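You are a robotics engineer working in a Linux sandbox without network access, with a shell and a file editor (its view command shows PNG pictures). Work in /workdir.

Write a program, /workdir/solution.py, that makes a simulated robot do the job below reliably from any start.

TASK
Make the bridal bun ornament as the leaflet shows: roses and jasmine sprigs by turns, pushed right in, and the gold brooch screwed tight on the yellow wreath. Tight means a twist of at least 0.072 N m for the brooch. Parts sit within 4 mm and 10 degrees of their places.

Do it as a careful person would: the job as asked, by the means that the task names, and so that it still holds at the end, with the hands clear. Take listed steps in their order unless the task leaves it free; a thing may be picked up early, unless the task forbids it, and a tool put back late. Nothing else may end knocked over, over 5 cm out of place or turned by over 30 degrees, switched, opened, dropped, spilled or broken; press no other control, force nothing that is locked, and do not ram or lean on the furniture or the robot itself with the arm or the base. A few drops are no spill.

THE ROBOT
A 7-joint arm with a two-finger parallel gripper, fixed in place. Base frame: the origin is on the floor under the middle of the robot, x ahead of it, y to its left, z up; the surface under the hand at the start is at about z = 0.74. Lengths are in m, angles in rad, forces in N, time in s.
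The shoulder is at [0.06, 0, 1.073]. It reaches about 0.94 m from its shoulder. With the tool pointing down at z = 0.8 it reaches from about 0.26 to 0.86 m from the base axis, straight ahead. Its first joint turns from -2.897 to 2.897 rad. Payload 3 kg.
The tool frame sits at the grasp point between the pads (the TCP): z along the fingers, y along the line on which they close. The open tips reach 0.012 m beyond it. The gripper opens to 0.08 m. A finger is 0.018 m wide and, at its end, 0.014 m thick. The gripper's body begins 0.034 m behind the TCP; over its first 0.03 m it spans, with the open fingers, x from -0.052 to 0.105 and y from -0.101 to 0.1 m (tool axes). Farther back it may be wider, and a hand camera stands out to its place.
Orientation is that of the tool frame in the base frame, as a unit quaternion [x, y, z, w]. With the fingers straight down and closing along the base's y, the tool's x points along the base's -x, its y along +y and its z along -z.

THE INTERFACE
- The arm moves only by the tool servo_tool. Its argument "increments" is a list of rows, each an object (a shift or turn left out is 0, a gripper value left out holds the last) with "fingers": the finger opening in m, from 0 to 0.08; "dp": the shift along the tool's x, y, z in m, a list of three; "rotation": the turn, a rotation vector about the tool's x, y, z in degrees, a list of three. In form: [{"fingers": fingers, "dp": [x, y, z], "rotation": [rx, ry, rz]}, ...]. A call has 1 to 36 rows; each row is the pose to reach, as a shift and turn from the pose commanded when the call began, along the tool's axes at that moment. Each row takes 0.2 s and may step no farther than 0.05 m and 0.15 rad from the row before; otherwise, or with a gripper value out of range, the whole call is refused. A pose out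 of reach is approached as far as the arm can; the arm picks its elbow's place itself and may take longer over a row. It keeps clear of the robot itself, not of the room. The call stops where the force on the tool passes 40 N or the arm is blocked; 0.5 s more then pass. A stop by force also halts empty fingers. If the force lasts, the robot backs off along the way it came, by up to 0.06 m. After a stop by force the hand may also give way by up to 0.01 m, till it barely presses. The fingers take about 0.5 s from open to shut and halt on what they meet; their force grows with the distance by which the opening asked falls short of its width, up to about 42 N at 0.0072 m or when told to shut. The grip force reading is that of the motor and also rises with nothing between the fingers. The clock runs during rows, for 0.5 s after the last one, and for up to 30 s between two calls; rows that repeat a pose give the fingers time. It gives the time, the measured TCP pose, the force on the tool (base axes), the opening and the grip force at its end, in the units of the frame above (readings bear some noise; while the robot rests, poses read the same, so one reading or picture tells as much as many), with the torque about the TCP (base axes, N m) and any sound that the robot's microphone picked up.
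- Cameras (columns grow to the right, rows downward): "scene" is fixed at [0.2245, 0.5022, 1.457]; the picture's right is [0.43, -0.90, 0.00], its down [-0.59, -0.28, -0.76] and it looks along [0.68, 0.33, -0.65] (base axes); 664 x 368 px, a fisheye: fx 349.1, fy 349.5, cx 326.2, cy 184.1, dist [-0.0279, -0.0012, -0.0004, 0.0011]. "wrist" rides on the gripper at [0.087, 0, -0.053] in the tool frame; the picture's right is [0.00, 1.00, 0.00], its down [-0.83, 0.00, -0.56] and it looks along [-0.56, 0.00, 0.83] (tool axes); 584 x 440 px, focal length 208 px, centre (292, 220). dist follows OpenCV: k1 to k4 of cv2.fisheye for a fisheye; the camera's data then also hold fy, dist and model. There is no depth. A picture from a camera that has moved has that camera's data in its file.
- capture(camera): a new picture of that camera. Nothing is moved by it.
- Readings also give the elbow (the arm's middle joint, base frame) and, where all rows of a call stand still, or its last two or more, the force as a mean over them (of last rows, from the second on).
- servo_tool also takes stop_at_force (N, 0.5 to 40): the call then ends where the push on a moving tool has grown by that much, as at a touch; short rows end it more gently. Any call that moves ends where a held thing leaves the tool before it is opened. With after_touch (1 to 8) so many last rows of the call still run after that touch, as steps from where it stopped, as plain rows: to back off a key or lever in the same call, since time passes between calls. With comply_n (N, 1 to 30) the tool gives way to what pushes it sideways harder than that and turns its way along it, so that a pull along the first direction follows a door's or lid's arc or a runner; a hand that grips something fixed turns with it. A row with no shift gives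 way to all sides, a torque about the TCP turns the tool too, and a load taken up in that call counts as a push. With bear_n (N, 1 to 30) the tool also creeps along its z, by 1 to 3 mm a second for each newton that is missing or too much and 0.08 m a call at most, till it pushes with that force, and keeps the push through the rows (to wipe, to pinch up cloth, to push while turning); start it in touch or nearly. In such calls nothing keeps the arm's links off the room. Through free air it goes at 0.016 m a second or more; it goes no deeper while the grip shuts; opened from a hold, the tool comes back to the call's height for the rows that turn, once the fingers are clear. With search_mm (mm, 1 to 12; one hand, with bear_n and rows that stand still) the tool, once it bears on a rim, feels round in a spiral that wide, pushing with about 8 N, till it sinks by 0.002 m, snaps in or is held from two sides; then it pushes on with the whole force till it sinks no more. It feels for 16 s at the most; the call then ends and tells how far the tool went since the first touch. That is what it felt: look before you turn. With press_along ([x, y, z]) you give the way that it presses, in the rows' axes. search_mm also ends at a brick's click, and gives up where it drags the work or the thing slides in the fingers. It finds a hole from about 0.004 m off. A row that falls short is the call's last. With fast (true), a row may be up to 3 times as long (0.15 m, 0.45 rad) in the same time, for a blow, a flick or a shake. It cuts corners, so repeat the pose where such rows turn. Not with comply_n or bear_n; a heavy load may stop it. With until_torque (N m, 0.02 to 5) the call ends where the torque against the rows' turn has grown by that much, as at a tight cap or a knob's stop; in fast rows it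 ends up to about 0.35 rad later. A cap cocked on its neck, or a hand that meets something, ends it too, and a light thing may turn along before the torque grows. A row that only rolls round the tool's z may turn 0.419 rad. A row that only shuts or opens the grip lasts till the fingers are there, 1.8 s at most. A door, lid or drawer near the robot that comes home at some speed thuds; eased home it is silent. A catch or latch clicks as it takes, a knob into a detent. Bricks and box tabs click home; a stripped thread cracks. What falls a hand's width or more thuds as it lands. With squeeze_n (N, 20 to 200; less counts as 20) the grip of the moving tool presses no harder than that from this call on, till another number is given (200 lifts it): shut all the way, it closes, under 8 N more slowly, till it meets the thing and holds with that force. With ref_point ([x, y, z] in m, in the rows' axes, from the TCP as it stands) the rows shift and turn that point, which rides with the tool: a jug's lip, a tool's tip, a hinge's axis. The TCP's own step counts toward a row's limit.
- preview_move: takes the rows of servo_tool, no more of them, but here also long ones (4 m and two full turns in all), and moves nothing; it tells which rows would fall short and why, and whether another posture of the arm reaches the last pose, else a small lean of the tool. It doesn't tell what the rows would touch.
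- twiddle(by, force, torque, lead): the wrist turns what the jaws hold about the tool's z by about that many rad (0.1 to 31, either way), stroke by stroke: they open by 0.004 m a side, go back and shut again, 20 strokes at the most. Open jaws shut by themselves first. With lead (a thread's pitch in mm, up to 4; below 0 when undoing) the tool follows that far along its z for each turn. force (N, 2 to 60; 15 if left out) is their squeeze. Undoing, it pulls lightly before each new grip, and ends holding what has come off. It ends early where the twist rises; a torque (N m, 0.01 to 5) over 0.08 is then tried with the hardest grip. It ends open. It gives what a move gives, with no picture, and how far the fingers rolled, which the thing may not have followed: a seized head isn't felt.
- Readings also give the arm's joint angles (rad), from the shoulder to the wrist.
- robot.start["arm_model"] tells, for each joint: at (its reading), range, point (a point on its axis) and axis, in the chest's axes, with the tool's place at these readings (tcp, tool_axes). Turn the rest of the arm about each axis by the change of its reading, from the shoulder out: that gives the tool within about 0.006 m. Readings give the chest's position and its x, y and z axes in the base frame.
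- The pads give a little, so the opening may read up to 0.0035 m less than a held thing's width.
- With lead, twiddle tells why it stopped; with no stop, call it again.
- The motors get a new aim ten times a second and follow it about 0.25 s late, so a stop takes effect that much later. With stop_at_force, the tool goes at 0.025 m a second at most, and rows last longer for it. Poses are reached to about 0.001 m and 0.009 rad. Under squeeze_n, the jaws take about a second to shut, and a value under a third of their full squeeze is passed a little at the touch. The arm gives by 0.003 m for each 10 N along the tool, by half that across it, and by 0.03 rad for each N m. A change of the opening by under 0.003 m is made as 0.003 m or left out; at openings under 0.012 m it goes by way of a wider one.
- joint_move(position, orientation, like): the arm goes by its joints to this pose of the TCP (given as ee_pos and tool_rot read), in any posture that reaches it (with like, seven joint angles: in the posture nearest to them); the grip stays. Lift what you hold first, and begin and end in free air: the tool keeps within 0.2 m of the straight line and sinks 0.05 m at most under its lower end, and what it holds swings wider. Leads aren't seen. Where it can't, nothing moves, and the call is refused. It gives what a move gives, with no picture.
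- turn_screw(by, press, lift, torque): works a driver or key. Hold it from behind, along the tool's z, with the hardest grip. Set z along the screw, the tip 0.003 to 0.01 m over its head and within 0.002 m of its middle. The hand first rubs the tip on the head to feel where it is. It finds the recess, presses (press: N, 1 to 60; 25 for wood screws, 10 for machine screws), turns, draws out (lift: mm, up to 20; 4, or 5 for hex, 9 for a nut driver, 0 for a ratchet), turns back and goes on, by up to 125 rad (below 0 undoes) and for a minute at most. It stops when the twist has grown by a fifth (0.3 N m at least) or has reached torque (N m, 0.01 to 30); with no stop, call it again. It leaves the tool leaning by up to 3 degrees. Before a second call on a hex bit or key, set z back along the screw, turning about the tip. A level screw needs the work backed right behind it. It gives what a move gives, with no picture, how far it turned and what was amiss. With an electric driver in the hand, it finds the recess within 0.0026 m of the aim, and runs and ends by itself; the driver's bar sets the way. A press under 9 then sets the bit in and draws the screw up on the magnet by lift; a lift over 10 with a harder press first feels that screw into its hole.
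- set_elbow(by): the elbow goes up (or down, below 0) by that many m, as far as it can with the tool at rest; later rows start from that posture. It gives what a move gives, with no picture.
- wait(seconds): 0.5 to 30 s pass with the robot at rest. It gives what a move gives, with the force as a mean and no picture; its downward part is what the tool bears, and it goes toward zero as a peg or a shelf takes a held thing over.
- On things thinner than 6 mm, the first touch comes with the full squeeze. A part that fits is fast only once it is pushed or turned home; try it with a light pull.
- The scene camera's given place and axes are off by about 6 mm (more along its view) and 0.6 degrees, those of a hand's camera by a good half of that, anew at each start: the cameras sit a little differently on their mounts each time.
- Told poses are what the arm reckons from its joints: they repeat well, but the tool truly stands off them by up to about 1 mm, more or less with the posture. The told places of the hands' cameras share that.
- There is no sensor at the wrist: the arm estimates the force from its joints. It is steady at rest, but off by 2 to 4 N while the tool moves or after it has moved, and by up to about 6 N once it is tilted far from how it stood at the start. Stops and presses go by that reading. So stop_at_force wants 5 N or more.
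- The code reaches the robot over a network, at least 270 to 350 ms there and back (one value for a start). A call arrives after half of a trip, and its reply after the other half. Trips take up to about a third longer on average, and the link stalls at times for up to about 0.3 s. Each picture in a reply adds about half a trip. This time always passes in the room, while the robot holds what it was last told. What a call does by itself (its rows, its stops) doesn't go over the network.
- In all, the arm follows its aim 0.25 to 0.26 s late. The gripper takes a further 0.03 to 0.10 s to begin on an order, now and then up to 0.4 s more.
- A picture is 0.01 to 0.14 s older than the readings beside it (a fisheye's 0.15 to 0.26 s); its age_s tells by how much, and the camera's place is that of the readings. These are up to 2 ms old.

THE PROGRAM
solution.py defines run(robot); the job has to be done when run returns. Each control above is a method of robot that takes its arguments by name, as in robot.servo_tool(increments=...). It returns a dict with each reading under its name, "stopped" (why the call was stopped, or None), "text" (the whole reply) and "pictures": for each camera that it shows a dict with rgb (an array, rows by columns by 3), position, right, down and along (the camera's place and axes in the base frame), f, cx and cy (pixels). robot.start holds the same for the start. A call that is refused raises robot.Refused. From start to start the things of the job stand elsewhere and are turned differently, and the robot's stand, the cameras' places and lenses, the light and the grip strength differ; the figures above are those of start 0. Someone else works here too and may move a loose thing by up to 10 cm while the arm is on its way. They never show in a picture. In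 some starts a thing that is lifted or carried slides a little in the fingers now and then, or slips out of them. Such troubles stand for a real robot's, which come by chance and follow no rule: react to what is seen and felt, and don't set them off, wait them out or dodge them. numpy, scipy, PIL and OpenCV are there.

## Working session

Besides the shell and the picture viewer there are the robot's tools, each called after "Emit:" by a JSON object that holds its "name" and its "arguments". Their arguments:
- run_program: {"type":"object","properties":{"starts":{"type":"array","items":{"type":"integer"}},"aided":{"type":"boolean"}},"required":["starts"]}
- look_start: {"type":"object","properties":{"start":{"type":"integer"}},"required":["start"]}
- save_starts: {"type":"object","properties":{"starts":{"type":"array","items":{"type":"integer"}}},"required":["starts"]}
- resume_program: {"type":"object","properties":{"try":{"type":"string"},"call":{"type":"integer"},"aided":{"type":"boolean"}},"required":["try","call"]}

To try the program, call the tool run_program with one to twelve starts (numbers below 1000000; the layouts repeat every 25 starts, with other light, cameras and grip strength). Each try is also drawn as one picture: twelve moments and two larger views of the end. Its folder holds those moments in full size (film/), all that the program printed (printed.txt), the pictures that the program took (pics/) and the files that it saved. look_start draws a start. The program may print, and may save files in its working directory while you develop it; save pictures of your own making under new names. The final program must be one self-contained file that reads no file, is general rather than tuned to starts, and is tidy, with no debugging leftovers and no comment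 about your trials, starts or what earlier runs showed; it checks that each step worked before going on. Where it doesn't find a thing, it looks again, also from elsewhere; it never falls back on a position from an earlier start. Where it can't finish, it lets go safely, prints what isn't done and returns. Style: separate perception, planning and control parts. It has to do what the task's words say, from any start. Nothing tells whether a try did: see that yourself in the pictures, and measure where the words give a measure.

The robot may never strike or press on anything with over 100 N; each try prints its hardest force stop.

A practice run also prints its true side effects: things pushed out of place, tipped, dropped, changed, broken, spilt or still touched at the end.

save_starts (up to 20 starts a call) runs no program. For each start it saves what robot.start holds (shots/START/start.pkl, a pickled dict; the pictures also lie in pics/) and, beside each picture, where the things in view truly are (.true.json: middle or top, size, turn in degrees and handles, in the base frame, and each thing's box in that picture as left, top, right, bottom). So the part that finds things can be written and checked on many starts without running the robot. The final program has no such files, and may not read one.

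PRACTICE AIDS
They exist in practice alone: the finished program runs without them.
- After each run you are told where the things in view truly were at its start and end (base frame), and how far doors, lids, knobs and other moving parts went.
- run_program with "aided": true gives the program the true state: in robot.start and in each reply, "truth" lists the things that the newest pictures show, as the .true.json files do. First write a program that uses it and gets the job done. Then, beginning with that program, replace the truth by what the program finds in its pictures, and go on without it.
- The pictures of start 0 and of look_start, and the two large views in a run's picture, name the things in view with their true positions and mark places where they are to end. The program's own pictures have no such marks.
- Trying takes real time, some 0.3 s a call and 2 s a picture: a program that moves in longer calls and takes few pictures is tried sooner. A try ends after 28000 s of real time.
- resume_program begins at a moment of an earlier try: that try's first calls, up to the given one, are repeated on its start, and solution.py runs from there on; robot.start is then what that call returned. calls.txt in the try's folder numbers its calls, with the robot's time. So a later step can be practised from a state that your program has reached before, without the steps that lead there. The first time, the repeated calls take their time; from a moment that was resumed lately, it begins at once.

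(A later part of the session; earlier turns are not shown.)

View /tmp/top_080.png

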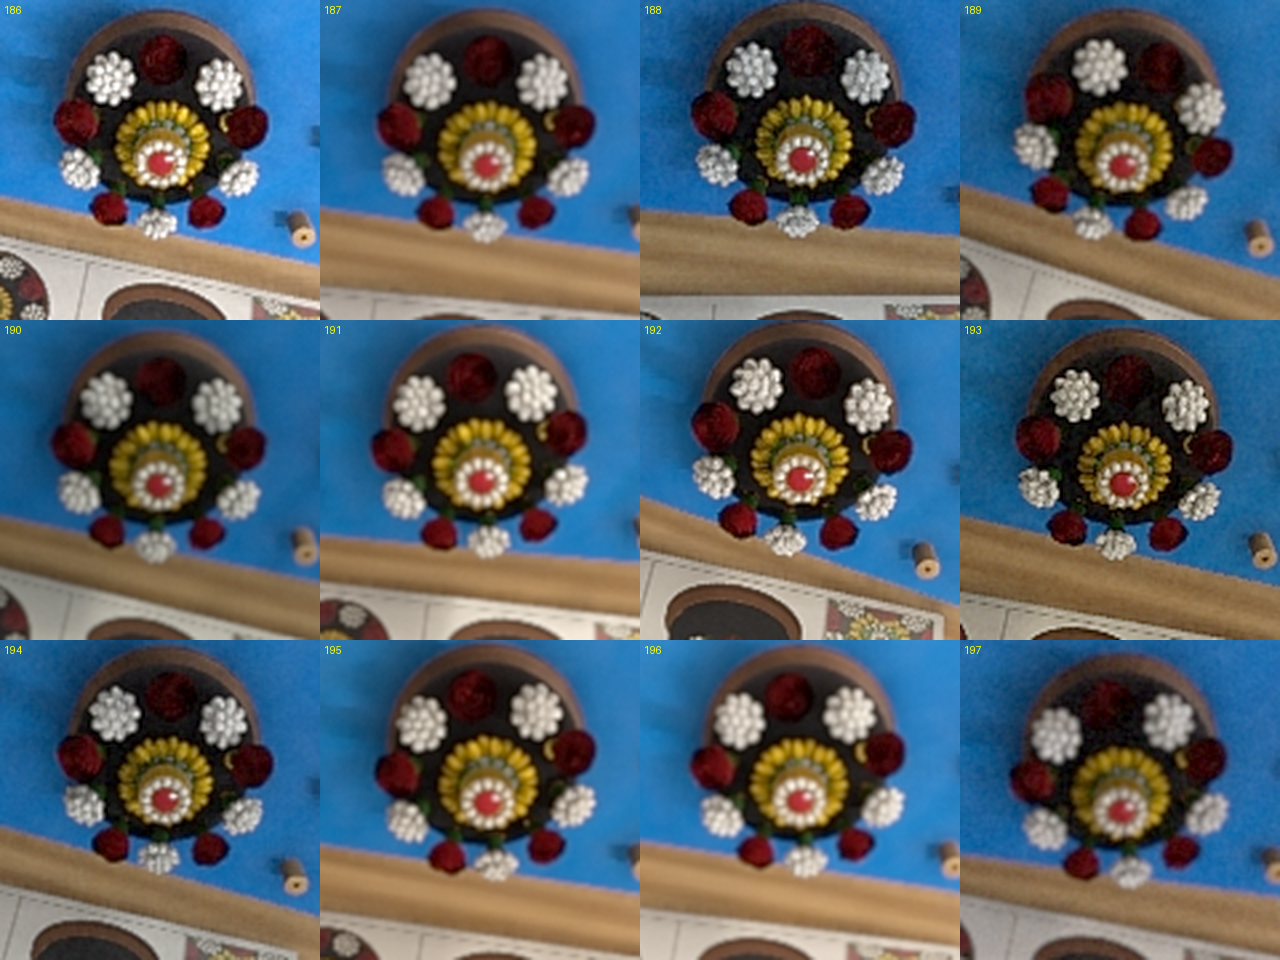

